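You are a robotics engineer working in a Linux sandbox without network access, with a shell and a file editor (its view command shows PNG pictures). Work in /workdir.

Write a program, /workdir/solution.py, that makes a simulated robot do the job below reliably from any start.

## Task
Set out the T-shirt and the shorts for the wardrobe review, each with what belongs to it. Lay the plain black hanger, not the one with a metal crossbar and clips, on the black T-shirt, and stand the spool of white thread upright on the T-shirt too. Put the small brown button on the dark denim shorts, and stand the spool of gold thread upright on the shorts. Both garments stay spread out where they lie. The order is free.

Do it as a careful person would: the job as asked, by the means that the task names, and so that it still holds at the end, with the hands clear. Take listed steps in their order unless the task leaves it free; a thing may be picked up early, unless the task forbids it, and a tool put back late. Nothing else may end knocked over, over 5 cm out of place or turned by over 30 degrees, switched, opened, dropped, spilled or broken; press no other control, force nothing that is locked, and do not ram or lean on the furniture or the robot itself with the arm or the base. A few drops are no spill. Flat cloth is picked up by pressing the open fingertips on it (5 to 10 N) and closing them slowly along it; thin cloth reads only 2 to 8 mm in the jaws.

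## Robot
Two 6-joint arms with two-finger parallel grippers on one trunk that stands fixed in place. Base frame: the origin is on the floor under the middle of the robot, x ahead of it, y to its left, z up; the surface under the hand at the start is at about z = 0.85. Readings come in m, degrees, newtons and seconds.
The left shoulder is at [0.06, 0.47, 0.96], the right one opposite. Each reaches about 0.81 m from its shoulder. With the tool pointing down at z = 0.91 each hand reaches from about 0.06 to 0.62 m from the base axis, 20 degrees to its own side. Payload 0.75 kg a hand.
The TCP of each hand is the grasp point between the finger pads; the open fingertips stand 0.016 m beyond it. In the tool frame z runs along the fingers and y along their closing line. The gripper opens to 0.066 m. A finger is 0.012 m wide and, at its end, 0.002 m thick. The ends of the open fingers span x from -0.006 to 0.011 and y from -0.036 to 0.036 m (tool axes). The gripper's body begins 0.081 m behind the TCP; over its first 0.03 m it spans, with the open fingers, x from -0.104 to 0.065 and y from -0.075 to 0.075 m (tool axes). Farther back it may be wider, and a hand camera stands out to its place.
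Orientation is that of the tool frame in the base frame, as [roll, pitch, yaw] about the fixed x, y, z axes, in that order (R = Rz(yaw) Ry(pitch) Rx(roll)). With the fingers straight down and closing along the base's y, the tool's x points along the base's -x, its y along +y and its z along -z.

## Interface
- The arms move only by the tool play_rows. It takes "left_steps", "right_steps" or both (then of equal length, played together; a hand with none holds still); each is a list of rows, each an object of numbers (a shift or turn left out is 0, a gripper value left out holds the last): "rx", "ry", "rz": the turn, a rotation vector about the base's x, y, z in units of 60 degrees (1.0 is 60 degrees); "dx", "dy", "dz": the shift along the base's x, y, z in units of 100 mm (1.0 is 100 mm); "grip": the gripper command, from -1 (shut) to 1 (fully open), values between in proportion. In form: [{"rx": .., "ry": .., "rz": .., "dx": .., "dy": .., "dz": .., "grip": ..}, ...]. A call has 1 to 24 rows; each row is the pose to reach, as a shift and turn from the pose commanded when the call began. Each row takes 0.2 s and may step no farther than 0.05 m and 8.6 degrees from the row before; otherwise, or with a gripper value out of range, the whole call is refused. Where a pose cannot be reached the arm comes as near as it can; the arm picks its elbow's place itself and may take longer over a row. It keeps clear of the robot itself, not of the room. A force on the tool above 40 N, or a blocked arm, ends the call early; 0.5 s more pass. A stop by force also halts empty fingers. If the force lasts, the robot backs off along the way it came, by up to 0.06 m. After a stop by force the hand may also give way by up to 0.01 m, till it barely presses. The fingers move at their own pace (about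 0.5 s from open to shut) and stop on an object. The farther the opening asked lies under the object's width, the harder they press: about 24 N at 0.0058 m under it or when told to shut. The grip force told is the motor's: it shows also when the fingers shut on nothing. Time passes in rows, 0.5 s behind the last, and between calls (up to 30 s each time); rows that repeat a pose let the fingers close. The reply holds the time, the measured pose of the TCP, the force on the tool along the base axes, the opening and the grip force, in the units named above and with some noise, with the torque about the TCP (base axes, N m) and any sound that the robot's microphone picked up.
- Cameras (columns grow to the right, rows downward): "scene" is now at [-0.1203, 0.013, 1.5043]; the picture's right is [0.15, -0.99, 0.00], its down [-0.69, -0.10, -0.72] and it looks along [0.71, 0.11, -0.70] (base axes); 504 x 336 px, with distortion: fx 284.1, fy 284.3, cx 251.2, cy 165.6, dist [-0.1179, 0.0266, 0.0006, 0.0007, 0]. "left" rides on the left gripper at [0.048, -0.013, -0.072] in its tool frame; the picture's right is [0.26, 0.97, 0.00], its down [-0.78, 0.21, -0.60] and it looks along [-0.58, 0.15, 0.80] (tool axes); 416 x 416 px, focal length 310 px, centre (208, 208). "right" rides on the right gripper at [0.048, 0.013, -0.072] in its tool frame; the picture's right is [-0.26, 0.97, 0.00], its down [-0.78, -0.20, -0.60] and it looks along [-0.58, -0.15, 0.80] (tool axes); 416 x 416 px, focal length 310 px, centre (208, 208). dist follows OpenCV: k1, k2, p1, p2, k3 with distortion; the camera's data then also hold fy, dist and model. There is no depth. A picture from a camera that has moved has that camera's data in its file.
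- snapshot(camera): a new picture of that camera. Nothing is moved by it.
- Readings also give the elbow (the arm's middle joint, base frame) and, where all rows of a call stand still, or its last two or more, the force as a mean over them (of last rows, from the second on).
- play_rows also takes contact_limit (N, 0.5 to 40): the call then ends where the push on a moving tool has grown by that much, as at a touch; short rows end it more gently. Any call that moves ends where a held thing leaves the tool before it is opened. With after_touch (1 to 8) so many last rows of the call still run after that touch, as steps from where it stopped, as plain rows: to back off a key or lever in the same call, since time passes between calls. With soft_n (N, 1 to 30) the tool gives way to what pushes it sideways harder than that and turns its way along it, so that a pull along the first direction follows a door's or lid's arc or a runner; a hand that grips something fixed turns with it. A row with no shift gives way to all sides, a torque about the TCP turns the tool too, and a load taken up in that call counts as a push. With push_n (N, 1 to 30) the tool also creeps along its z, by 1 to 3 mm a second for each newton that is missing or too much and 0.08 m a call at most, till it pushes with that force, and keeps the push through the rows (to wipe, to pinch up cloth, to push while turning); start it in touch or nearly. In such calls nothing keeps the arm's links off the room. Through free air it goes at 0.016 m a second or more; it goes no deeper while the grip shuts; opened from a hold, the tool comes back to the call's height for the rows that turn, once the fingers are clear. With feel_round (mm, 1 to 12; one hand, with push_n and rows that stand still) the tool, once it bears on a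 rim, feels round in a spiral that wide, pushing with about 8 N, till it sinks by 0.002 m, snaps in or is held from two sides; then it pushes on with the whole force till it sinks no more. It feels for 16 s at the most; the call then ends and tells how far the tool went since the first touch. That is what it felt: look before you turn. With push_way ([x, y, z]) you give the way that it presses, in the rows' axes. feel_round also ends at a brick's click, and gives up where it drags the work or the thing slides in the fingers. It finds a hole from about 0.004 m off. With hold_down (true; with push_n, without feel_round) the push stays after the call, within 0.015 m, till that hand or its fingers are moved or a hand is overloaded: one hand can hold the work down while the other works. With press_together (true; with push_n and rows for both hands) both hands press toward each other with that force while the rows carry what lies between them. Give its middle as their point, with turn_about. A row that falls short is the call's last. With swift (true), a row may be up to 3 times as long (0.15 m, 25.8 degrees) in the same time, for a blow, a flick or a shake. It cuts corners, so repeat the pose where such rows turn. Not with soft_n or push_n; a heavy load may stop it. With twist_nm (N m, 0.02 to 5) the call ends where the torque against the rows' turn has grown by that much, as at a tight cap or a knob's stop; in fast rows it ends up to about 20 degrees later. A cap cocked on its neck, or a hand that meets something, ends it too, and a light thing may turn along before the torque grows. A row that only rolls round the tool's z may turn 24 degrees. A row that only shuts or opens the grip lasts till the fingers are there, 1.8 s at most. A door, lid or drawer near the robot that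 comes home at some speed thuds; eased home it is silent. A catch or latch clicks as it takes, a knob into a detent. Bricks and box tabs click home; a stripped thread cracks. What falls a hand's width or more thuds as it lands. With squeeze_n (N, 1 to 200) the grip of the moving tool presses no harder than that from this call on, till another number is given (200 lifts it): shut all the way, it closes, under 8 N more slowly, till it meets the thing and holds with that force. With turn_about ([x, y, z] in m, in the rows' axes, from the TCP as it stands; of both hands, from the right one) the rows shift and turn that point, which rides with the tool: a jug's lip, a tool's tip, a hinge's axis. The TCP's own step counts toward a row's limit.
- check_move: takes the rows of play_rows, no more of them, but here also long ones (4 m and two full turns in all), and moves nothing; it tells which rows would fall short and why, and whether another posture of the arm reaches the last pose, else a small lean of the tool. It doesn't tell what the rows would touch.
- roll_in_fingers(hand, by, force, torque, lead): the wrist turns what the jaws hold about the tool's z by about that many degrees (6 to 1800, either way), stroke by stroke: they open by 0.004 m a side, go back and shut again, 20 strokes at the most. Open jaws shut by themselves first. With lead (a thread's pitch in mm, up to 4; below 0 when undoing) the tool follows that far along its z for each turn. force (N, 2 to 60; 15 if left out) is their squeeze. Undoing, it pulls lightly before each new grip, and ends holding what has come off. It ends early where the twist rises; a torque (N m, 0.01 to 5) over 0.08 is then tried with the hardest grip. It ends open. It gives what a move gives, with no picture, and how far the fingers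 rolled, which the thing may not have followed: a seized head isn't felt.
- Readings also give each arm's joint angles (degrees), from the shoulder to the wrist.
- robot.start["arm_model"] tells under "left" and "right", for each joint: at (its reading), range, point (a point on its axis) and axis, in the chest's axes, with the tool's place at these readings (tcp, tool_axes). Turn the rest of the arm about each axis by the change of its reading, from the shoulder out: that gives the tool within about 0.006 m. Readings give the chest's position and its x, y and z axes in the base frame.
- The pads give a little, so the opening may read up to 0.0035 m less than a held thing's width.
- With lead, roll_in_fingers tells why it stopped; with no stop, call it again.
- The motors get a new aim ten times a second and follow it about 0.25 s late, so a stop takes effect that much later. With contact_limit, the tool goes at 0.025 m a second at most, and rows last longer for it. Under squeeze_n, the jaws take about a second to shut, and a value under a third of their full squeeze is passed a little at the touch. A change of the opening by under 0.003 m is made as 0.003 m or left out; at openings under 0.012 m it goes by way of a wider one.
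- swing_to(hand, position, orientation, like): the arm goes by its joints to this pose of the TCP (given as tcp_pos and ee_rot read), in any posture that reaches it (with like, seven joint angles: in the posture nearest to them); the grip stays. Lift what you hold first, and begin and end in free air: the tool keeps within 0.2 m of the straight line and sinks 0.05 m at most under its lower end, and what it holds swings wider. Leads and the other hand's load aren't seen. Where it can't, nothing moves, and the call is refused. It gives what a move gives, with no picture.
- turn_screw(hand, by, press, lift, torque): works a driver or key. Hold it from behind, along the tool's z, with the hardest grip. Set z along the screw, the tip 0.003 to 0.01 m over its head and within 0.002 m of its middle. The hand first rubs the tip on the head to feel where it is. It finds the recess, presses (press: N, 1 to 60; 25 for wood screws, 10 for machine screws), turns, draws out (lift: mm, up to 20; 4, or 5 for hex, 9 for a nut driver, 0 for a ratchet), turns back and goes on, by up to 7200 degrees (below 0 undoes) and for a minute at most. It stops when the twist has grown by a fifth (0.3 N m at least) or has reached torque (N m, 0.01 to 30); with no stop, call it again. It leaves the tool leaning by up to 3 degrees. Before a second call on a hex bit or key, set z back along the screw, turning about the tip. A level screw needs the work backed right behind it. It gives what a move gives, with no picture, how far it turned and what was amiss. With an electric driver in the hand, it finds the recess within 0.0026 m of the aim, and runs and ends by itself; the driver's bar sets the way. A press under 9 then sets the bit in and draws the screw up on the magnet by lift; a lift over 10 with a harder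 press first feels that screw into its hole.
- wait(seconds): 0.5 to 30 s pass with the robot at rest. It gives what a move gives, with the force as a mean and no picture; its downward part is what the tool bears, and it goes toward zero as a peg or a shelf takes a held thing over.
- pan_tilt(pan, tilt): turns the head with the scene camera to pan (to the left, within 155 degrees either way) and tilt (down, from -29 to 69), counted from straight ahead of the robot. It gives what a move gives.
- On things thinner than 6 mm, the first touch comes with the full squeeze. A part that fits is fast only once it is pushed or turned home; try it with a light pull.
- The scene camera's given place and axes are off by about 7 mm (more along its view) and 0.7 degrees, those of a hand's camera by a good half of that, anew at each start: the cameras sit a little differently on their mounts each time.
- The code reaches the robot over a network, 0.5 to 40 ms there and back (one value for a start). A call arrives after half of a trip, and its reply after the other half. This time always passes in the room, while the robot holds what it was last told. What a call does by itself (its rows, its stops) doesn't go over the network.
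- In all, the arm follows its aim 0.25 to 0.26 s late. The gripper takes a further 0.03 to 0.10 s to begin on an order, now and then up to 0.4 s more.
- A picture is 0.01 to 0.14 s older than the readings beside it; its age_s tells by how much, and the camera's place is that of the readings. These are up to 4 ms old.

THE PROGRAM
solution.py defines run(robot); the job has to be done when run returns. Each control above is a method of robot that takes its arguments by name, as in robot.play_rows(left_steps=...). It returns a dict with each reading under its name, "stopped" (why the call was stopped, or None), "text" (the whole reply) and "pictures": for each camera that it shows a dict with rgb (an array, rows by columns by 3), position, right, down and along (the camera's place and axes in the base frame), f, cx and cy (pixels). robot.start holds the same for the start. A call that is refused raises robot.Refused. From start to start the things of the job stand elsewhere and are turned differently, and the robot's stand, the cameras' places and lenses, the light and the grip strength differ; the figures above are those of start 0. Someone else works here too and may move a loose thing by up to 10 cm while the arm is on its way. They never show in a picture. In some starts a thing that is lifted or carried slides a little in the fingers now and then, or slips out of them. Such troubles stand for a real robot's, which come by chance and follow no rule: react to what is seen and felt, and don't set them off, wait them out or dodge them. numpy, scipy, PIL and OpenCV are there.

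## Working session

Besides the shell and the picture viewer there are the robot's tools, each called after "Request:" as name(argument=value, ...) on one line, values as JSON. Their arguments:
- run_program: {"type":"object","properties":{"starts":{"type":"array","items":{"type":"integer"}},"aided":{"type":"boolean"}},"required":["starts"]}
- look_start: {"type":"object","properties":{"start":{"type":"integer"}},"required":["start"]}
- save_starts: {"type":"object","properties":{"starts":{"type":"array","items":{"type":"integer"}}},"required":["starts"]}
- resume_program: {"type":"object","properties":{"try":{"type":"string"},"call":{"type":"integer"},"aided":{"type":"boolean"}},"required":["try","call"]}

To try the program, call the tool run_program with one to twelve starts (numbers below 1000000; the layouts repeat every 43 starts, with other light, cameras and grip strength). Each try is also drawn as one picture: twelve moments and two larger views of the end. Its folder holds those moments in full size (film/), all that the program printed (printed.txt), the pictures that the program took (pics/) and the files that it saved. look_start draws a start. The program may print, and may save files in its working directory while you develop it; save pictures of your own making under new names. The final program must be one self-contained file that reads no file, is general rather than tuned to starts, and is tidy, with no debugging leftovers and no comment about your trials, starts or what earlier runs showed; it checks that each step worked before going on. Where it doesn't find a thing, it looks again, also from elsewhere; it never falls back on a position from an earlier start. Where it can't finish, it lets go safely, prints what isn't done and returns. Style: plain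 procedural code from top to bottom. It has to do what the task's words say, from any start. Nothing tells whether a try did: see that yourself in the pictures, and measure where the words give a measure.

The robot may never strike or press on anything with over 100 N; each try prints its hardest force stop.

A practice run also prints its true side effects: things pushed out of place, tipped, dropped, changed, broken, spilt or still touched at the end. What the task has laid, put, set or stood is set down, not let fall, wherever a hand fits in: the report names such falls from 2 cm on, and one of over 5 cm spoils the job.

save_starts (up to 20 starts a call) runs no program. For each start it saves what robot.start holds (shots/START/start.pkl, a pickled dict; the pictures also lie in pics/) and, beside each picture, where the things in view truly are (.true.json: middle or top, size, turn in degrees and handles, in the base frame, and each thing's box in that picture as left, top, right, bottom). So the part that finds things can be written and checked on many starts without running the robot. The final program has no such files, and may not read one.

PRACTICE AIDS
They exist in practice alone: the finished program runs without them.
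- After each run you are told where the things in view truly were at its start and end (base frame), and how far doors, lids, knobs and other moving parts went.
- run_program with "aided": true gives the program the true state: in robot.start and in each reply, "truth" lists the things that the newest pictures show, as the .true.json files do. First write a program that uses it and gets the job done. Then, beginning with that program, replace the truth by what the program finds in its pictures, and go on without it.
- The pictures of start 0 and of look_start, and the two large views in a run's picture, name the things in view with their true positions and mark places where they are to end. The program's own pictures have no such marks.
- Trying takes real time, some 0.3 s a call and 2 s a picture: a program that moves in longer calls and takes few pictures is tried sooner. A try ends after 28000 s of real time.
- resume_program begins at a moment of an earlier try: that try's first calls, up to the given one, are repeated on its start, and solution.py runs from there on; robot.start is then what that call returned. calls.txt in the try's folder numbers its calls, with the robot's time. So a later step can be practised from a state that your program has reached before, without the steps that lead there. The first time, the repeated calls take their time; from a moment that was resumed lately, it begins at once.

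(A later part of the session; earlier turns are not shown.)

View /workdir/tmp/a.png

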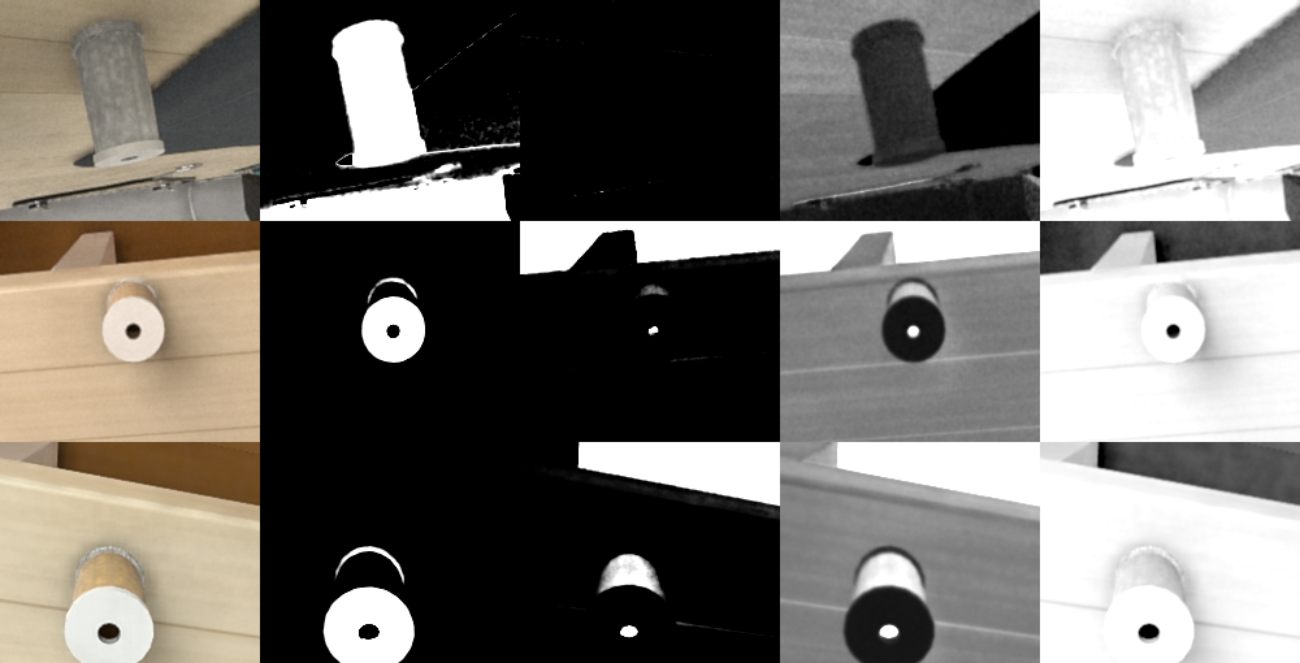

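```bash
cd /workdir && ls && wc -l core.py && cat core.py
```

```text
an1.py
an2.py
an3.py
core.py
mont.py
offline.py
pics
runs
shots
solution.py
start0
t1.py
t2.py
t3.py
tmp
525 core.py
"""Set out the T-shirt with its hanger and white thread, and the shorts with their button and gold thread.

The head camera maps the table. Each thing is then measured again with the hand camera, gripped, carried low,
lowered until it is felt to bear on its garment, let go and looked at.
"""
from types import SimpleNamespace

import cv2
import numpy as np
from scipy.ndimage import binary_fill_holes, distance_transform_edt, map_coordinates
from scipy.optimize import minimize
from scipy.spatial.transform import Rotation

TABLE = 0.85
CLOTH = 0.004
CARRY = 0.033
UP = np.array([0.0, 0.0, 1.0])

SHOULDER = {"left": np.array([0.06, 0.47, 0.96]), "right": np.array([0.06, -0.47, 0.96])}
OUTWARD = {"left": 1, "right": -1}
WRIST_RANGE = (0.2, 0.596)
HAND_LENGTH = 0.2
TIP = 0.016
OPEN = 0.066
CAMERA_PLACE = {hand: np.array([0.0484, -0.0128 * side, -0.0723]) for hand, side in OUTWARD.items()}

CELL = 0.004
MAP_X, MAP_Y = np.arange(0.19, 0.96, CELL), np.arange(-1.0, 0.8, CELL)
MAP = np.stack(np.meshgrid(MAP_X, MAP_Y, indexing="ij"), -1)

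GARMENT = {"hanger": "T-shirt", "white spool": "T-shirt", "gold spool": "shorts", "button": "shorts"}
RADIUS = {"white spool": 0.013, "gold spool": 0.013, "button": 0.0105}
HEIGHT = {"white spool": 0.042, "gold spool": 0.042, "button": 0.004}
# Stacked cylinders, far end first: from and to along the axis, radius, and the colours that each may show.
PARTS = {
    "white spool": [(-0.021, -0.018, 0.013, "white"), (-0.018, 0.018, 0.0115, "white"),
                    (0.018, 0.021, 0.013, "white"), (0.021, 0.021, 0.0033, "any")],
    "gold spool": [(-0.021, -0.018, 0.013, "white gold"), (-0.018, 0.018, 0.0115, "gold"),
                   (0.018, 0.021, 0.013, "white"), (0.021, 0.021, 0.0033, "any")],
    "button": [(-0.002, 0.002, 0.0105, "brown")],
}
# The hanger's centre lines, from the middle of its bottom bar: x toward the hook, y along the bar.
HANGER_HALF = [(0, 0), (0, 0.201), (0.023, 0.2095), (0.042, 0.192), (0.08, 0.065), (0.106, 0.028), (0.108, 0)]
HOOK_LINE = [(0.115, 0), (0.155, 0), (0.18, -0.018), (0.2, -0.02), (0.215, 0), (0.205, 0.02), (0.188, 0.024)]
BAR_RADIUS = 0.004


class Setback(Exception):
    """A step did not work out; the table has to be looked at afresh."""


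# ---------------------------------------------------------------- geometry

def unit(vector):
    return vector / np.linalg.norm(vector, axis=-1, keepdims=True)


def wrap(angle):
    return (angle + 180) % 360 - 180


def ramp(value, low, high):
    return np.clip((value - low) / (high - low), 0, 1)


def direction(heading):
    return np.array([np.cos(np.radians(heading)), np.sin(np.radians(heading)), 0.0])


def bearing(vector):
    return np.degrees(np.arctan2(vector[1], vector[0]))


def at_height(place, height):
    return np.array([place[0], place[1], TABLE + height])


def along_line(corners, spacing=0.006):
    corners = np.array(corners, float)
    return np.vstack([np.linspace(a, b, 1 + int(np.linalg.norm(b - a) / spacing), endpoint=False)
                      for a, b in zip(corners, corners[1:])] + [corners[-1:]])


def placed(points, place, heading):
    """Flat points given in a thing's own axes, in the table's axes."""
    c, s, _ = direction(heading)
    return points @ np.array([[c, s], [-s, c]]) + np.asarray(place)[..., None, :2]


def gap(points, others):
    """For each flat point, the distance to the nearest of the others."""
    if not len(others):
        return np.full(points.shape[:-1], np.inf)
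    return np.linalg.norm(points[..., None, :2] - others[:, :2], axis=-1).min(-1)


def read_map(values, points):
    return map_coordinates(values, [(points[..., 0] - MAP_X[0]) / CELL, (points[..., 1] - MAP_Y[0]) / CELL], order=1)


def in_work_area(points):
    return ((points[..., 0] > MAP_X[0]) & (points[..., 0] < MAP_X[-1])
            & (points[..., 1] > MAP_Y[0]) & (points[..., 1] < MAP_Y[-1]))


HANGER_FRAME = np.vstack([along_line(HANGER_HALF), along_line(HANGER_HALF) * [1, -1]])
HANGER_HOOK = along_line(HOOK_LINE)
HANGER_SHAPE = np.vstack([HANGER_FRAME, HANGER_HOOK])


def tool_axes(heading, tilt):
    """The fingers close level and across the heading; they point down, swung toward the heading by the tilt."""
    return Rotation.from_euler("yz", [180 - tilt, heading], degrees=True).as_matrix()


def radial(hand, place):
    return bearing(place[:2] - SHOULDER[hand][:2])


def reaches(hand, place, heading, tilt):
    stretch = np.linalg.norm(place - HAND_LENGTH * tool_axes(heading, tilt)[:, 2] - SHOULDER[hand], axis=-1)
    return (stretch > WRIST_RANGE[0]) & (stretch < WRIST_RANGE[1])


# ---------------------------------------------------------------- moving

def tool_pose(job, hand):
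    axes = Rotation.from_euler("xyz", job.now[hand + "_ee_rot"], degrees=True).as_matrix()
    return np.array(job.now[hand + "_tcp_pos"]), axes


def tool_state(job, hand):
    """The measured place, heading and tilt of a hand."""
    place, axes = tool_pose(job, hand)
    heading = bearing(axes[:, 1]) - 90
    return place, heading, np.degrees(np.arctan2(axes[:, 2] @ direction(heading), -axes[2, 2]))


def make_row(shift=(0, 0, 0), turn=(0, 0, 0)):
    values = np.r_[np.multiply(shift, 10), np.divide(turn, 60)]
    return dict(zip(("dx", "dy", "dz", "rx", "ry", "rz"), map(float, values)))


def play(job, hand, rows):
    job.now = job.robot.play_rows(**{hand + "_steps": rows})
    if job.now["stopped"]:
        raise Setback(job.now["stopped"])


def move(job, hand, goal, heading, tilt, within=0.005, pace=0.03, rows=22):
    """Go straight to a pose, and correct by the readings for the lag of the soft joints."""
    swing = wrap(heading - radial(hand, goal))
    corrections = 0
    for _ in range(40):
        start, heading0, tilt0 = tool_state(job, hand)
        axes0 = tool_pose(job, hand)[1]
        swing0 = wrap(heading0 - radial(hand, start))
        distance = np.linalg.norm(goal - start)
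        angle = abs(swing - swing0) + abs(tilt - tilt0) + abs(wrap(radial(hand, goal) - radial(hand, start)))
        if (distance < within and angle < 2.5) or corrections == 4:
            break
        count = int(np.ceil(max(distance / pace, angle / (180 * pace))))
        while True:
            shares = np.arange(1, count + 1) / count
            places = start + shares[:, None] * (goal - start)
            turns = Rotation.from_matrix([
                tool_axes(radial(hand, place) + swing0 + share * (swing - swing0), tilt0 + share * (tilt - tilt0))
                @ axes0.T for place, share in zip(places, shares)])
            if count == 1 or np.degrees((turns[1:] * turns[:-1].inv()).magnitude().max()) < 7:
                break
            count += 2
        steps = [make_row(place - start, turn) for place, turn in zip(places, turns.as_rotvec(degrees=True))][:rows]
        play(job, hand, steps + steps[-1:])
        corrections += count <= rows
    if distance > 0.025:
        raise Setback(f"the {hand} hand does not get to its place")


def shift(job, hand, by, **options):
    place, heading, tilt = tool_state(job, hand)
    move(job, hand, place + by, heading, tilt, **options)


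def set_opening(job, hand, width, rows=3):
    """Move the fingers evenly to an opening, and give the opening that they come to."""
    widths = np.linspace(job.now[hand + "_width"], width, rows + 1)[1:]
    grips = np.clip(2 * widths / OPEN - 1, -1, 1)
    play(job, hand, [{"grip": float(grip)} for grip in (*grips, grips[-1], grips[-1])])
    return job.now[hand + "_width"]


def touch_down(job, hand, goal):
    """Sink in small steps over the goal until the hand no longer follows, which is where it bears."""
    heights = [tool_pose(job, hand)[0][2]]
    for _ in range(35):
        place = tool_pose(job, hand)[0]
        free = len(heights) == 1 or heights[-2] - heights[-1] > 0.001
        drift = np.clip(0.4 * (goal - place)[:2], -0.001, 0.001) * free
        play(job, hand, [make_row([*drift, -0.002])] * 2)
        heights.append(tool_pose(job, hand)[0][2])
        sunk = heights[0] - heights[-1]
        if len(heights) > 2 and heights[-3] - heights[-1] < 0.001 and (sunk > 0.002 or len(heights) > 6):
            if heights[-1] > goal[2] + 0.016:
                raise Setback("something is in the way under the hand")
            return
        if heights[-1] < goal[2] - 0.02:
            break
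    raise Setback("no surface is felt under the hand")


def rise(job, hand, height=0.2):
    """Draw the hand back along its fingers and up, clear of everything on the table."""
    place, heading, tilt = tool_state(job, hand)
    if place[2] < TABLE + height - 0.03:
        back = -tool_pose(job, hand)[1][:, 2] * max(0.0, TABLE + 0.08 - place[2]) * (tilt > 0)
        move(job, hand, place + back, heading, tilt, within=0.015)
        place = at_height(place + back, height)
        for _ in range(12):
            if reaches(hand, place, heading, tilt):
                break
            place -= 0.01 * direction(radial(hand, place)) * (np.linalg.norm(place - SHOULDER[hand]) > 0.4)
        move(job, hand, place, heading, tilt, within=0.02)


def park(job, hand, angle):
    """Swing an arm outward, out of the head camera's view of the table."""
    rise(job, hand)
    heading = OUTWARD[hand] * angle
    move(job, hand, at_height(SHOULDER[hand] + 0.3 * direction(heading), 0.24), heading, 0, within=0.03, pace=0.038)


# ---------------------------------------------------------------- pictures

def project(view, points):
    local = (points - view.position) @ view.axes.T
    depth = np.maximum(local[..., 2], 1e-3)
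    x, y = np.clip(local[..., 0] / depth, -9, 9), np.clip(local[..., 1] / depth, -9, 9)
    k1, k2, p1, p2, k3 = view.dist
    r2 = np.minimum(x * x + y * y, 2.5)
    gain = 1 + r2 * (k1 + r2 * (k2 + r2 * k3))
    bent = [x * gain + 2 * p1 * x * y + p2 * (r2 + 2 * x * x), y * gain + p1 * (r2 + 2 * y * y) + 2 * p2 * x * y]
    return np.stack(bent, -1) * view.focal + view.centre


def to_level(view, pixels, height):
    """Where the rays through these pixels meet a level above the table."""
    flat = ((np.reshape(pixels, (-1, 1, 2)) - view.centre) / view.focal).astype(np.float32)
    flat = cv2.undistortPoints(flat, np.eye(3), view.dist).reshape(np.shape(pixels))
    rays = flat @ view.axes[:2] + view.axes[2]
    return view.position + rays * (TABLE + height - view.position[2]) / np.minimum(rays[..., 2:], -1e-3)


def from_above(view, image, height=CLOTH):
    """A picture's values laid out on the map of the table; NaN where it does not show the table."""
    pixels = project(view, np.dstack([MAP, np.full(MAP.shape[:2], TABLE + height)])).astype(np.float32)
    image = np.where(view.hidden, np.nan, image).astype(np.float32)
    return cv2.remap(image, pixels, None, cv2.INTER_LINEAR, borderValue=np.nan)


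def finger_outline(side, width, length):
    """The edge of one finger as its camera sees it, in tool axes: flank, both corners of the tip, other flank."""
    near, far = np.array([0.0053, side * width / 2, TIP]), np.array([-0.0053, side * width / 2, TIP])
    return np.array([near + length * np.array([0.17, side * 0.54, -1]), near,
                     far, far + length * np.array([-0.45, side * 0.15, -1])])


def calibrate(job, hand, view, place, axes):
    """Find where the camera truly sits on the hand from the edges of the open fingers against a light ground."""
    mount = job.mount[hand]
    mount.lit = np.maximum(mount.lit, ramp(view.light, -0.9, -0.35).astype(np.float32))
    points, normals = [], []
    for side in (-1, 1):
        corners = finger_outline(side, job.now[hand + "_width"], 0.02) @ axes.T + place
        for a, b in zip(corners, corners[1:]):
            du, dv = unit(project(view, b) - project(view, a))
            points.append(np.linspace(a, b, 12)[1:-1])
            normals.append(np.tile([-side * dv, side * du], (10, 1)))
    points, normals = np.array(points), np.array(normals)

    def contrast(offset, image, span):
        pixels = project(view, points - (offset @ axes.T)[..., None, None, :])
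        outside, inside = (map_coordinates(image, np.moveaxis(pixels + step * normals, -1, 0)[::-1], order=1)
                           for step in (span, -span))
        return (outside - inside).mean(-1)

    ticks = np.arange(-0.014, 0.0141, 0.002)
    offsets = np.stack(np.meshgrid(ticks, ticks, ticks), -1).reshape(-1, 3)
    offset = offsets[contrast(offsets, cv2.GaussianBlur(mount.lit, (0, 0), 3), 5).mean(-1).argmax()]
    for blur in (2.5, 1.2):
        image = cv2.GaussianBlur(mount.lit, (0, 0), blur)
        offset = minimize(lambda o: -contrast(o, image, blur).mean(), offset, method="Nelder-Mead",
                          options={"initial_simplex": offset + 0.001 * np.eye(4, 3), "xatol": 3e-5}).x
    edges = contrast(offset, mount.lit, 3)
    if edges.mean() > max(mount.quality, 0.5) and min(edges[:3].max(), edges[3:].max()) > 0.6:
        mount.offset, mount.quality = offset, edges.mean()


def look(job, camera):
    """Take a picture, and sort its pixels by their colour as compared with the table's wood."""
    picture = job.robot.snapshot(camera=camera)["pictures"][camera]
    view = SimpleNamespace(
        camera=camera, position=np.array(picture["position"], float),
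        axes=np.array([picture["right"], picture["down"], picture["along"]], float),
        focal=np.array([picture["f"], picture.get("fy", picture["f"])]),
        centre=np.array([picture["cx"], picture["cy"]]), dist=np.array(picture.get("dist", np.zeros(5)), float))
    rgb = cv2.GaussianBlur(picture["rgb"].astype(np.float32), (0, 0), 0.7)
    r, g, b = np.moveaxis(np.log(rgb + 4), 2, 0)
    tones = np.dstack([r - g, g - b, (r + g + b) / 3])
    view.pixels = np.dstack(np.meshgrid(np.arange(r.shape[1]), np.arange(r.shape[0]))).astype(float)
    ground = to_level(view, view.pixels, 0)
    bare = in_work_area(ground)
    if camera != "scene":
        bare &= read_map(job.scene.cloth, ground) < -0.02
    brightest = np.percentile(tones[..., 2], 99)
    bare &= tones[..., 2] > brightest - 0.6
    if bare.mean() > 0.12 or camera not in job.wood:
        wood = job.wood[camera] = np.median(tones[bare if bare.any() else tones[..., 2] > brightest - 0.6], axis=0)
    else:
        wood = np.r_[job.wood[camera][:2], brightest - 0.1]
    red, yellow, view.light = np.moveaxis(tones - wood, 2, 0)
    view.warm = warm = red + yellow
    view.colour = {
        "white": ramp(-warm, 0.05, 0.12) * ramp(view.light + 1.5 * warm, -1.0, -0.8),
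        "gold": ramp(warm, 0.06, 0.18) * ramp(yellow - red, -0.02, 0.06),
        "brown": (ramp(warm - 0.2 * np.maximum(view.light, -1.1), 0.15, 0.33) * ramp(yellow - red, 0.2, 0.1)
                  * ramp(-view.light, 0.2, 0.5)),
        "any": np.ones_like(warm)}
    hidden = np.zeros(warm.shape, np.uint8)
    if camera == "scene":
        for hand in SHOULDER:
            place, axes = tool_pose(job, hand)
            arm = along_line([SHOULDER[hand], job.now[hand + "_elbow"], place - HAND_LENGTH * axes[:, 2], place], 0.02)
            for point, (u, v) in zip(arm, project(view, arm)):
                depth = (point - view.position) @ view.axes[2]
                if depth > 0.1:
                    cv2.circle(hidden, (int(u), int(v)), int(0.05 * view.focal[0] / depth), 1, -1)
    else:
        place, axes = tool_pose(job, camera)
        view.position = place + axes @ CAMERA_PLACE[camera]
        width = job.now[camera + "_width"]
        if width > OPEN - 0.003 and job.mount[camera].quality < 0.93:
            calibrate(job, camera, view, place, axes)
        view.position = view.position + axes @ job.mount[camera].offset
        for side in (-1, 1):
            corners = finger_outline(side, width, 0.07)
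            corners = np.vstack([corners, corners[[3, 0]] + [0, side * 0.1, 0]])
            cv2.fillPoly(hidden, [project(view, corners @ axes.T + place).round().astype(np.int32)], 1)
        hidden = cv2.dilate(hidden, np.ones((5, 5), np.uint8))
    view.hidden = hidden > 0
    return view


# ---------------------------------------------------------------- finding things

def colour_of(view, names):
    return np.minimum(sum(view.colour[name] for name in names.split()), 1) * ~view.hidden


def own_colour(view, name):
    return colour_of(view, " ".join({word for part in PARTS[name] for word in part[3].split()} - {"any"}))


def fit_shape(view, name, centre, axis, rest=None, sway=8):
    """Fit a spool or button to the picture by its overlap with pixels of the right colours.

    The fit may move the axis by about `sway` degrees; `rest` is the height at which the middle is expected.
    """
    ray = centre - view.position
    distance = np.linalg.norm(ray)
    size = 2 * RADIUS[name] * view.focal[0] / (ray @ view.axes[2])
    zoom, side = 44 / size, 140 if name != "button" else 90
    corner = project(view, centre) - side / 2 / zoom
    warp = np.c_[zoom * np.eye(2), -zoom * corner]

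    def cut_out(image):
        return cv2.warpAffine(image.astype(np.float32), warp, (side, side))

    shown, own = cut_out(~view.hidden), cut_out(own_colour(view, name))
    layers = np.stack([np.zeros_like(own)] + [cut_out(colour_of(view, part[3])) for part in PARTS[name]])
    rows, columns = np.indices(own.shape)
    across = unit(np.cross(ray, view.axes[1]))
    steps = np.array([across * 0.003, unit(np.cross(ray, across)) * 0.003, ray * 0.03])
    lean = unit(np.cross(axis, [0.6, 0.64, 0.48]))
    leans = np.array([lean, np.cross(axis, lean)]) * np.radians(sway)
    slack = 0.001 if view.camera == "scene" else 0.005 + 0.04 * distance
    angles = np.linspace(0, 2 * np.pi, 24, endpoint=False)
    pen = RADIUS[name] / (size * zoom)

    def overlap(middle, pole):
        pole = pole * np.sign(pole @ (view.position - middle))
        spoke = unit(np.cross(pole, across + 0.01 * lean))
        ring = np.cos(angles)[:, None] * spoke + np.sin(angles)[:, None] * np.cross(pole, spoke)
        rims = np.array([[end * pole + (part[2] - pen) * ring for end in part[:2]] for part in PARTS[name]]) + middle
        outlines = ((project(view, rims) - corner) * zoom * 16).reshape(len(rims), -1, 2).astype(np.int32)
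        labels = np.zeros(own.shape, np.uint8)
        for number, outline in enumerate(outlines, 1):
            cv2.fillConvexPoly(labels, cv2.convexHull(outline), number, shift=4)
        inside = labels > 0
        area = max(shown[inside].sum(), 0.5 * inside.sum(), 1)
        return layers[labels, rows, columns].sum() / (area + own[~inside].sum())

    def unpack(x):
        return centre + np.clip(x[:3], -12, 12) @ steps, unit(axis + x[3:] @ leans)

    def cost(x):
        middle, pole = unpack(x)
        off_level = 0 if rest is None else (middle[2] - TABLE - rest) / slack
        return 0.01 * (off_level ** 2 + x[3:] @ x[3:]) - overlap(middle, pole)

    x = np.zeros(5)
    for step in (1.0, -0.5):
        result = minimize(cost, x, method="Nelder-Mead",
                          options={"initial_simplex": x + step * np.eye(6, 5), "xatol": 0.03, "fatol": 5e-4})
        x = result.x
    middle, pole = unpack(x)
    return SimpleNamespace(name=name, place=middle, axis=pole, score=-result.fun, upright=abs(pole[2]) > 0.85)


def find_small(view, name, near=None, radius=0.13, avoid=()):
    """Find a spool, standing or lying, or the button; give None where there is none."""
    half = HEIGHT[name] / 2
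    ground = to_level(view, view.pixels, half)
    allowed = in_work_area(ground) & (gap(ground, np.array(avoid)) > 0.03)
    if near is not None:
        allowed &= np.linalg.norm((ground - near)[..., :2], axis=-1) < radius
    if not allowed.any():
        return None
    typical = np.median(ground[allowed], axis=0) if near is None else near
    size = 2 * RADIUS[name] * view.focal[0] / max((typical - view.position) @ view.axes[2], 0.08)
    own = (own_colour(view, name) * allowed).astype(np.float32)
    response = cv2.GaussianBlur(own, (0, 0), 0.35 * size) - 1.5 * cv2.GaussianBlur(own, (0, 0), 1.2 * size)
    if name == "gold spool":
        gold = cv2.GaussianBlur(view.colour["gold"].astype(np.float32), (0, 0), 0.6 * size)
        response *= ramp(gold, 0.002, 0.012)
    peaks = allowed & (response > 0.12) & (response == cv2.dilate(response, np.ones((int(size) * 2 + 1,) * 2)))
    pixels = view.pixels[peaks][np.argsort(-response[peaks])[:4]]
    fits = [fit_shape(view, name, to_level(view, pixel, half), UP, half) for pixel in pixels]
    best = max(fits, key=lambda fit: fit.score, default=None)
    if best and name != "button" and best.score < 0.86:
        start = to_level(view, project(view, best.place), RADIUS[name])
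        lying = max((fit_shape(view, name, start, direction(heading), RADIUS[name], 12)
                     for heading in range(0, 180, 45)), key=lambda fit: fit.score)
        best = lying if lying.score > best.score + 0.03 else best
    return best if best and best.score > (0.35 if view.camera == "scene" else 0.55) else None


def find_hanger(light, eye, near=None):
    """Match the plain hanger's closed frame to the thin dark lines on a map of lightness seen from `eye`."""
    shown = np.isfinite(light)
    filled = np.where(shown, light, -2).astype(np.float32)
    kernel = cv2.getStructuringElement(cv2.MORPH_ELLIPSE, (7, 7))
    lines = ramp(cv2.morphologyEx(filled, cv2.MORPH_BLACKHAT, kernel), 0.1, 0.5) * shown
    lines = cv2.GaussianBlur(lines.astype(np.float32), (0, 0), 1.0)
    allowed = True if near is None else np.linalg.norm(MAP - near.place[:2], axis=-1) < 0.13
    best, span = (-1.0, None), int(0.22 / CELL)
    for heading in np.arange(0, 360, 3) if near is None else near.heading + np.arange(-30, 31, 3):
        stencil = np.zeros((2 * span + 1,) * 2, np.float32)
        np.add.at(stencil, tuple((placed(HANGER_FRAME, (0, 0), heading) / CELL + span).round().astype(int).T), 1)
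        votes = cv2.filter2D(lines, -1, stencil, borderType=cv2.BORDER_CONSTANT) * allowed
        if votes.max() > best[0]:
            best = votes.max(), np.r_[MAP.reshape(-1, 2)[votes.argmax()], heading]

    def on_map(x):
        """The frame at a place and heading, raised and leaned a little for the camera's errors, as mapped."""
        points = placed(HANGER_FRAME, x[:2], x[2])
        height = TABLE + BAR_RADIUS + x[3] + HANGER_FRAME @ x[4:]
        return eye[:2] + (points - eye[:2]) * ((TABLE + CLOTH - eye[2]) / (height - eye[2]))[:, None]

    x = np.r_[best[1], 0, 0, 0]
    seen = read_map(shown.astype(float), on_map(x)) > 0.9
    if seen.sum() < 30:
        return None
    slack = np.array([0.01, 0.08, 0.08]) * (0.1 if near is None else 1)
    for blur in (3.0, 1.5, 0.3):
        image = cv2.GaussianBlur(lines, (0, 0), blur) * np.hypot(blur, 1.2)
        simplex = x + np.eye(7, 6) * [0.005, 0.005, 1.5, *(0.4 * slack)]
        x = minimize(lambda x: 0.01 * np.sum((x[3:] / slack) ** 2) - read_map(image, on_map(x)[seen]).mean(), x,
                     method="Nelder-Mead", options={"initial_simplex": simplex, "xatol": 0.01, "fatol": 1e-4}).x
    found, bar = seen & (read_map(lines, on_map(x)) > 0.3), HANGER_FRAME[:, 0] == 0
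    if (found & bar).sum() < 12 or (found & ~bar).sum() < 15 or found.sum() < 0.55 * seen.sum():
        return None
    return SimpleNamespace(name="hanger", place=at_height(x, BAR_RADIUS + x[3]), heading=x[2],
                           score=found.sum() / seen.sum(), lean=x[4:])


def depth_inside(mask):
    """The distance to a mask's edge: positive within it, negative outside."""
    return CELL * (distance_transform_edt(mask) - distance_transform_edt(~mask))


def find_garments(light, warm):
    """The T-shirt and the shorts are the two large dark sheets; the denim is the bluer one."""
    dark = cv2.morphologyEx((light < -0.7).astype(np.uint8), cv2.MORPH_OPEN, np.ones((7, 7), np.uint8))
    count, labels = cv2.connectedComponents(dark)
    sheets = [binary_fill_holes(labels == number) for number in range(1, count)]
    sheets = sorted((sheet for sheet in sheets if sheet.sum() * CELL ** 2 > 0.08), key=np.sum)[-2:]
    if len(sheets) < 2:
        return {}
    sheets.sort(key=lambda sheet: np.nanmedian(warm[sheet]))
    return {name: SimpleNamespace(inside=depth_inside(sheet), middle=MAP[sheet].mean(0))
            for name, sheet in zip(("shorts", "T-shirt"), sheets)}


def survey(job, attempt=0):
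    """Map the table with the head camera. Later attempts look with the head and the arms turned otherwise."""
    views = []
    for hand, pan in job.pans:
        park(job, hand, (45, 70)[hand == "right"] + (0, 15, -15)[attempt % 3])
    for hand, pan in job.pans:
        job.now = job.robot.pan_tilt(pan=pan * (1, 0.5, 1.4)[attempt % 3], tilt=(48, 42, 54)[attempt % 3])
        views.append(look(job, "scene"))
    job.pans.reverse()
    aside = [from_above(view, np.linalg.norm(view.pixels - view.centre, axis=-1)) for view in views]
    first = np.nan_to_num(aside[0], nan=1e6) < np.nan_to_num(aside[1], nan=1e6)
    light = np.where(first, *(from_above(view, view.light) for view in views))
    garments = find_garments(light, np.where(first, *(from_above(view, view.warm) for view in views)))
    if not garments:
        raise Setback("the garments are not seen")
    things = {"hanger": find_hanger(light, views[0].position)}
    for name in ("gold spool", "white spool", "button"):
        avoid = [thing.place for thing in things.values() if thing and thing.name == "gold spool"]
        fits = [find_small(view, name, avoid=avoid) for view in views]
        things[name] = max(filter(None, fits), key=lambda fit: fit.score, default=None)
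    job.scene = SimpleNamespace(garments=garments, things=things,
                                cloth=np.maximum(*(garment.inside for garment in garments.values())))
```

```bash
cd /workdir && cat offline.py && cat t1.py && cat solution.py && ls runs runs/* | head -80
```

```text
import pickle,numpy as np,cv2,time
from types import SimpleNamespace as NS
import core as C
class Fake:
    def __init__(s): s.r=None
    def snapshot(s,camera): return s.r
def newjob():
    j=NS(robot=Fake(),now=None,wood={},mount={h:NS(lit=0,offset=np.zeros(3),quality=0) for h in C.SHOULDER},scene=NS(cloth=np.full(C.MAP.shape[:2],-1.0)))
    return j
def view_of(job,r):
    job.now=r; job.robot.r=r; cam=list(r['pictures'])[0]
    return C.look(job,cam)
def draw(view,rgb,f):
    im=rgb.copy()
    if f is None: return im
    if f.name=='hanger':
        P=C.placed(C.HANGER_SHAPE,f.place,f.heading); 
        for u in C.project(view,np.c_[P,np.full(len(P),0.854)]): cv2.circle(im,(int(u[0]),int(u[1])),1,(255,0,0),-1)
        return im
    a=f.axis; s=C.unit(np.cross(a,[.6,.64,.48])); t=np.linspace(0,6.283,30)[:,None]
    for e in(-1,1):
        P=f.place+e*C.HEIGHT[f.name]/2*a+C.RADIUS[f.name]*(np.cos(t)*s+np.sin(t)*np.cross(a,s))
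        cv2.polylines(im,[(C.project(view,P)*16).astype(np.int32)],True,(255,0,0),1,cv2.LINE_AA,4)
    return im
TN={'white spool':'thread spool','gold spool':'gold topstitching thread','button':'button'}
from offline import *
rows=[]
for s in (1,2,4,7,8,11):
    L=pickle.load(open(f'runs/005_start{s}/log.pkl','rb')); job=newjob()
    T={t['name']:np.array(t['centre']) for t in L[0][1]['truth']}; row=[]
    for tag,r in L:
        if tag=='survey':
            t0=time.time(); v=view_of(job,r); light=C.from_above(v,v.light); G=C.find_garments(light,C.from_above(v,v.warm))
            job.scene=NS(cloth=np.maximum(*(g.inside for g in G.values())))
            h=C.find_hanger(light,v.position); print(s,{k:g.middle.round(3) for k,g in G.items()},h.place.round(3),round(h.heading,1),round(h.score,2),round(time.time()-t0,1))
            av=[]
            for n in('gold spool','white spool','button'):
                t0=time.time(); f=C.find_small(v,n,avoid=av); 
                if n=='gold spool': av=[f.place]
                print('   ',n[:5],f and (((f.place-T[TN[n]])*1000).round(),round(f.score,2),f.upright),round(time.time()-t0,1),end='')
            print()
        if tag in('gold','white','button','hanger'):
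            t0=time.time(); v=view_of(job,r); m=job.mount[v.camera]
            if tag=='hanger':
                f=C.find_hanger(C.from_above(v,v.light),v.position,h); txt=f and (f.place.round(4),round(f.heading,1),round(f.score,2),f.lean.round(2))
            else:
                n=tag+' spool' if tag!='button' else tag
                f=C.find_small(v,n,T[TN[n]]); txt=f and (((f.place-T[TN[n]])*1000).round(1),f.axis.round(2),round(f.score,2))
            print('   ',tag,(m.offset*1000).round(1),round(m.quality,2),str(txt).replace('array','').replace('np.float64',''),round(time.time()-t0,1))
            im=draw(v,r['pictures'][v.camera]['rgb'],f); im[v.hidden,1]+=30
            row.append(cv2.resize(im[:300],None,fx=.62,fy=.62,interpolation=cv2.INTER_AREA))
    rows.append(np.hstack([row[i] for i in(0,1,3,4,5,7)]))
cv2.imwrite('tmp/a.png',np.vstack(rows)[:,:,::-1])
import pickle, time
import numpy as np
from scipy.spatial.transform import Rotation as Rot

SH = {"left": np.array([0.06, 0.47, 0.96]), "right": np.array([0.06, -0.47, 0.96])}
LOG = []

def pose(r, h):
    return np.array(r[h + "_tcp_pos"]), Rot.from_euler("xyz", r[h + "_ee_rot"], degrees=True)

def ori(head, tilt, roll=0):
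    return Rot.from_euler("z", head, degrees=True) * Rot.from_euler("y", -tilt, degrees=True) * Rot.from_euler("y", 180, degrees=True) * Rot.from_euler("z", roll, degrees=True)

def heading(h, p):
    d = np.array(p) - SH[h]
    return np.degrees(np.arctan2(d[1], d[0]))

def run(robot):
    st = {"r": robot.start}
    def note(tag, r):
        if "time" in r: st["r"] = r
        LOG.append((tag, {**st["r"], **r}))
    note("start", robot.start)
    def rel(h, d, w=(0, 0, 0), grip=None, step=0.035, hold=2, tag="", **kw):
        d, w = np.array(d, float), np.array(w, float)
        n = int(min(24 - hold, max(1, np.ceil(max(np.linalg.norm(d) / step, np.linalg.norm(w) / 7)))))
        rows = []
        for i in list(range(1, n + 1)) + [n] * hold:
            s = i / n
            row = dict(zip(("dx", "dy", "dz", "rx", "ry", "rz"), map(float, np.r_[d * s * 10, w * s / 60])))
            if grip is not None: row["grip"] = grip
            rows.append(row)
        r = robot.play_rows(**{h + "_steps": rows}, **kw)
        note(tag, r)
        return r
    def go(h, p, R, it=1, **kw):
        for _ in range(it):
            p0, R0 = pose(st["r"], h)
            r = rel(h, np.array(p) - p0, (R * R0.inv()).as_rotvec(degrees=True), **kw)
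        p1, R1 = pose(r, h)
        print("   err", np.round((p1 - p) * 1000, 1), np.round((R1 * R.inv()).as_rotvec(degrees=True), 1), r[h + "_joint angles"], r["stopped"])
        return r
    def snap(c, tag):
        note(tag, robot.snapshot(camera=c))
    def show(h, tag=""):
        r = st["r"]
        print(tag, r[h + "_tcp_pos"], r[h + "_ee_rot"], r.get(h + "_mean force"), r[h + "_contact_force"], r[h + "_width"], r["stopped"])
    truth = {t["name"]: np.array(t["centre"]) for t in robot.start["truth"]}
    go("left", [0.25, 0.72, 1.10], ori(50, 0))
    go("right", [0.25, -0.78, 1.10], ori(-55, 0))
    note("pt", robot.pan_tilt(pan=-8, tilt=48))
    snap("scene", "survey")
    b = truth["button"]; g = truth["gold topstitching thread"]; w = truth["thread spool"]; hg = truth["T-shirt hanger"]
    for name, p, zs in (("gold", g, (0.13, 0.06)), ("button", b, (0.13, 0.07))):
        for z in zs:
            go("left", p + [0, 0, z], ori(heading("left", p), 0), it=2)
            snap("left", name)
    # contact test on free table
    q = np.array([0.3, 0.1, 0.88]) if min(np.linalg.norm((b - [0.3, 0.1, 0])[:2]), np.linalg.norm((g - [0.3, 0.1, 0])[:2])) > 0.09 else np.array([0.3, 0.58, 0.88])
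    go("left", q + [0, 0, 0.08], ori(heading("left", q), 0), grip=0.1)
    go("left", q, ori(heading("left", q), 0), it=2)
    for i in range(14):
        rel("left", [0, 0, -0.002]); show("left", f"step{i}")
    go("left", q + [0, 0, 0.02], ori(heading("left", q), 0))
    go("left", q, ori(heading("left", q), 0))
    r = rel("left", [0, 0, -0.03], step=0.003, contact_limit=4); show("left", "limit")
    go("left", q + [0, 0, 0.02], ori(heading("left", q), 0))
    go("left", q, ori(heading("left", q), 0))
    r = rel("left", [0, 0, 0], hold=10, push_n=3); show("left", "push"); print(r["text"][:600])
    go("left", q + [0, 0, 0.15], ori(heading("left", q), 0), grip=1)
    go("left", [0.25, 0.72, 1.10], ori(50, 0))
    bar = np.array([0.358, hg[1], 0.854])
    for z in (0.2, 0.06):
        R = ori(90, 10)
        go("right", bar + [0, 0, 0.02] - R.apply([0, 0, z]), R, it=2)
        snap("right", "hanger")
    dist = np.linalg.norm((w - SH["right"])[:2])
    tilt = next((t for t in range(0, 60, 5) if np.hypot(dist - 0.2 * np.sin(np.radians(t)), 0.2 * np.cos(np.radians(t)) - 0.08) < 0.595), 60)
    print("tilt", tilt, dist)
    R = ori(heading("right", w), tilt)
    for z in (0.16, 0.07):
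        go("right", w + [0, 0, 0.015] - R.apply([0, 0, z]), R, it=2)
        snap("right", "white")
    pickle.dump(LOG, open("log.pkl", "wb"))
runs:
002_start1
003_start0
004_start0
005_start1
005_start11
005_start2
005_start4
005_start7
005_start8

runs/002_start1:
pics

runs/003_start0:
calls.txt
film
film.png
pics
printed.txt
solution.py

runs/004_start0:
calls.txt
film
film.png
log.pkl
pics
printed.txt
solution.py

runs/005_start1:
calls.txt
film
film.png
log.pkl
pics
printed.txt
solution.py

runs/005_start11:
calls.txt
film
film.png
log.pkl
pics
printed.txt
solution.py

runs/005_start2:
calls.txt
film
film.png
log.pkl
pics
printed.txt
solution.py

runs/005_start4:
calls.txt
film
film.png
log.pkl
pics
printed.txt
solution.py

runs/005_start7:
calls.txt
film
film.png
log.pkl
pics
printed.txt
solution.py

runs/005_start8:
calls.txt
film
film.png
```

View /workdir/start0/pics/000_scene.png

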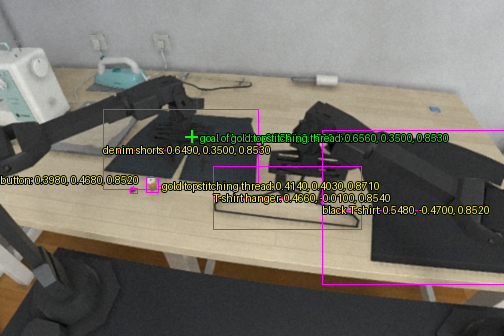

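```bash
cd /workdir && cat shots/0/pics/*scene*.true.json | head -c 3000; ls shots/0 shots/0/pics; nproc; free -g
```

```text
{"time_s": 0.0, "things": [{"name": "T-shirt hanger", "centre": [0.466, -0.01, 0.854], "size": [0.427, 0.008, 0.223], "yaw": -90.0, "tilt": 90, "foot_top_z": [0.85, 0.858], "box": [213, 166, 361, 229]}, {"name": "black T-shirt", "centre": [0.548, -0.47, 0.852], "corners": [[0.699, -0.812, 0.852], [0.699, -0.128, 0.852], [0.26, -0.235, 0.852], [0.26, -0.705, 0.852]], "top_z": 0.855, "own_corners": [[0.26, -0.235, 0.852], [0.26, -0.705, 0.852], [0.728, -0.78, 0.851], [0.728, -0.161, 0.851]], "lies_open": 1.0, "neck": [0.812, -0.47, 0.852], "box": [322, 130, 519, 284]}, {"name": "thread spool", "centre": [0.661, -0.1, 0.871], "size": [0.026, 0.026, 0.042], "yaw": -115.0, "tilt": 0, "foot_top_z": [0.85, 0.892]}, {"name": "button", "centre": [0.398, 0.468, 0.852], "size": [0.022, 0.021, 0.004], "yaw": -8.0, "tilt": 0, "foot_top_z": [0.85, 0.854], "box": [130, 188, 137, 193]}, {"name": "denim shorts", "centre": [0.649, 0.35, 0.853], "corners": [[0.837, 0.151, 0.855], [0.837, 0.548, 0.859], [0.463, 0.613, 0.852], [0.463, 0.087, 0.852]], "top_z": 0.866, "own_corners": [[0.463, 0.613, 0.852], [0.463, 0.087, 0.852], [0.837, 0.151, 0.855], [0.837, 0.548, 0.859]], "lies_open": 1.0, "neck": [0.837, 0.35, 0.852], "box": [103, 109, 258, 189]}, {"name": "gold topstitching thread", "centre": [0.414, 0.403, 0.871], "size": [0.026, 0.026, 0.042], "yaw": -113.0, "tilt": 0, "foot_top_z": [0.85, 0.892], "box": [146, 177, 158, 192]}]}shots/0:
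pics
start.pkl

shots/0/pics:
000_left.json
000_left.png
000_left.true.json
000_right.json
000_right.png
000_right.true.json
000_scene.json
000_scene.png
000_scene.true.json
2
               total        used        free      shared  buff/cache   available
Mem:               3           0           3           0           0           3
Swap:              0           0           0
```

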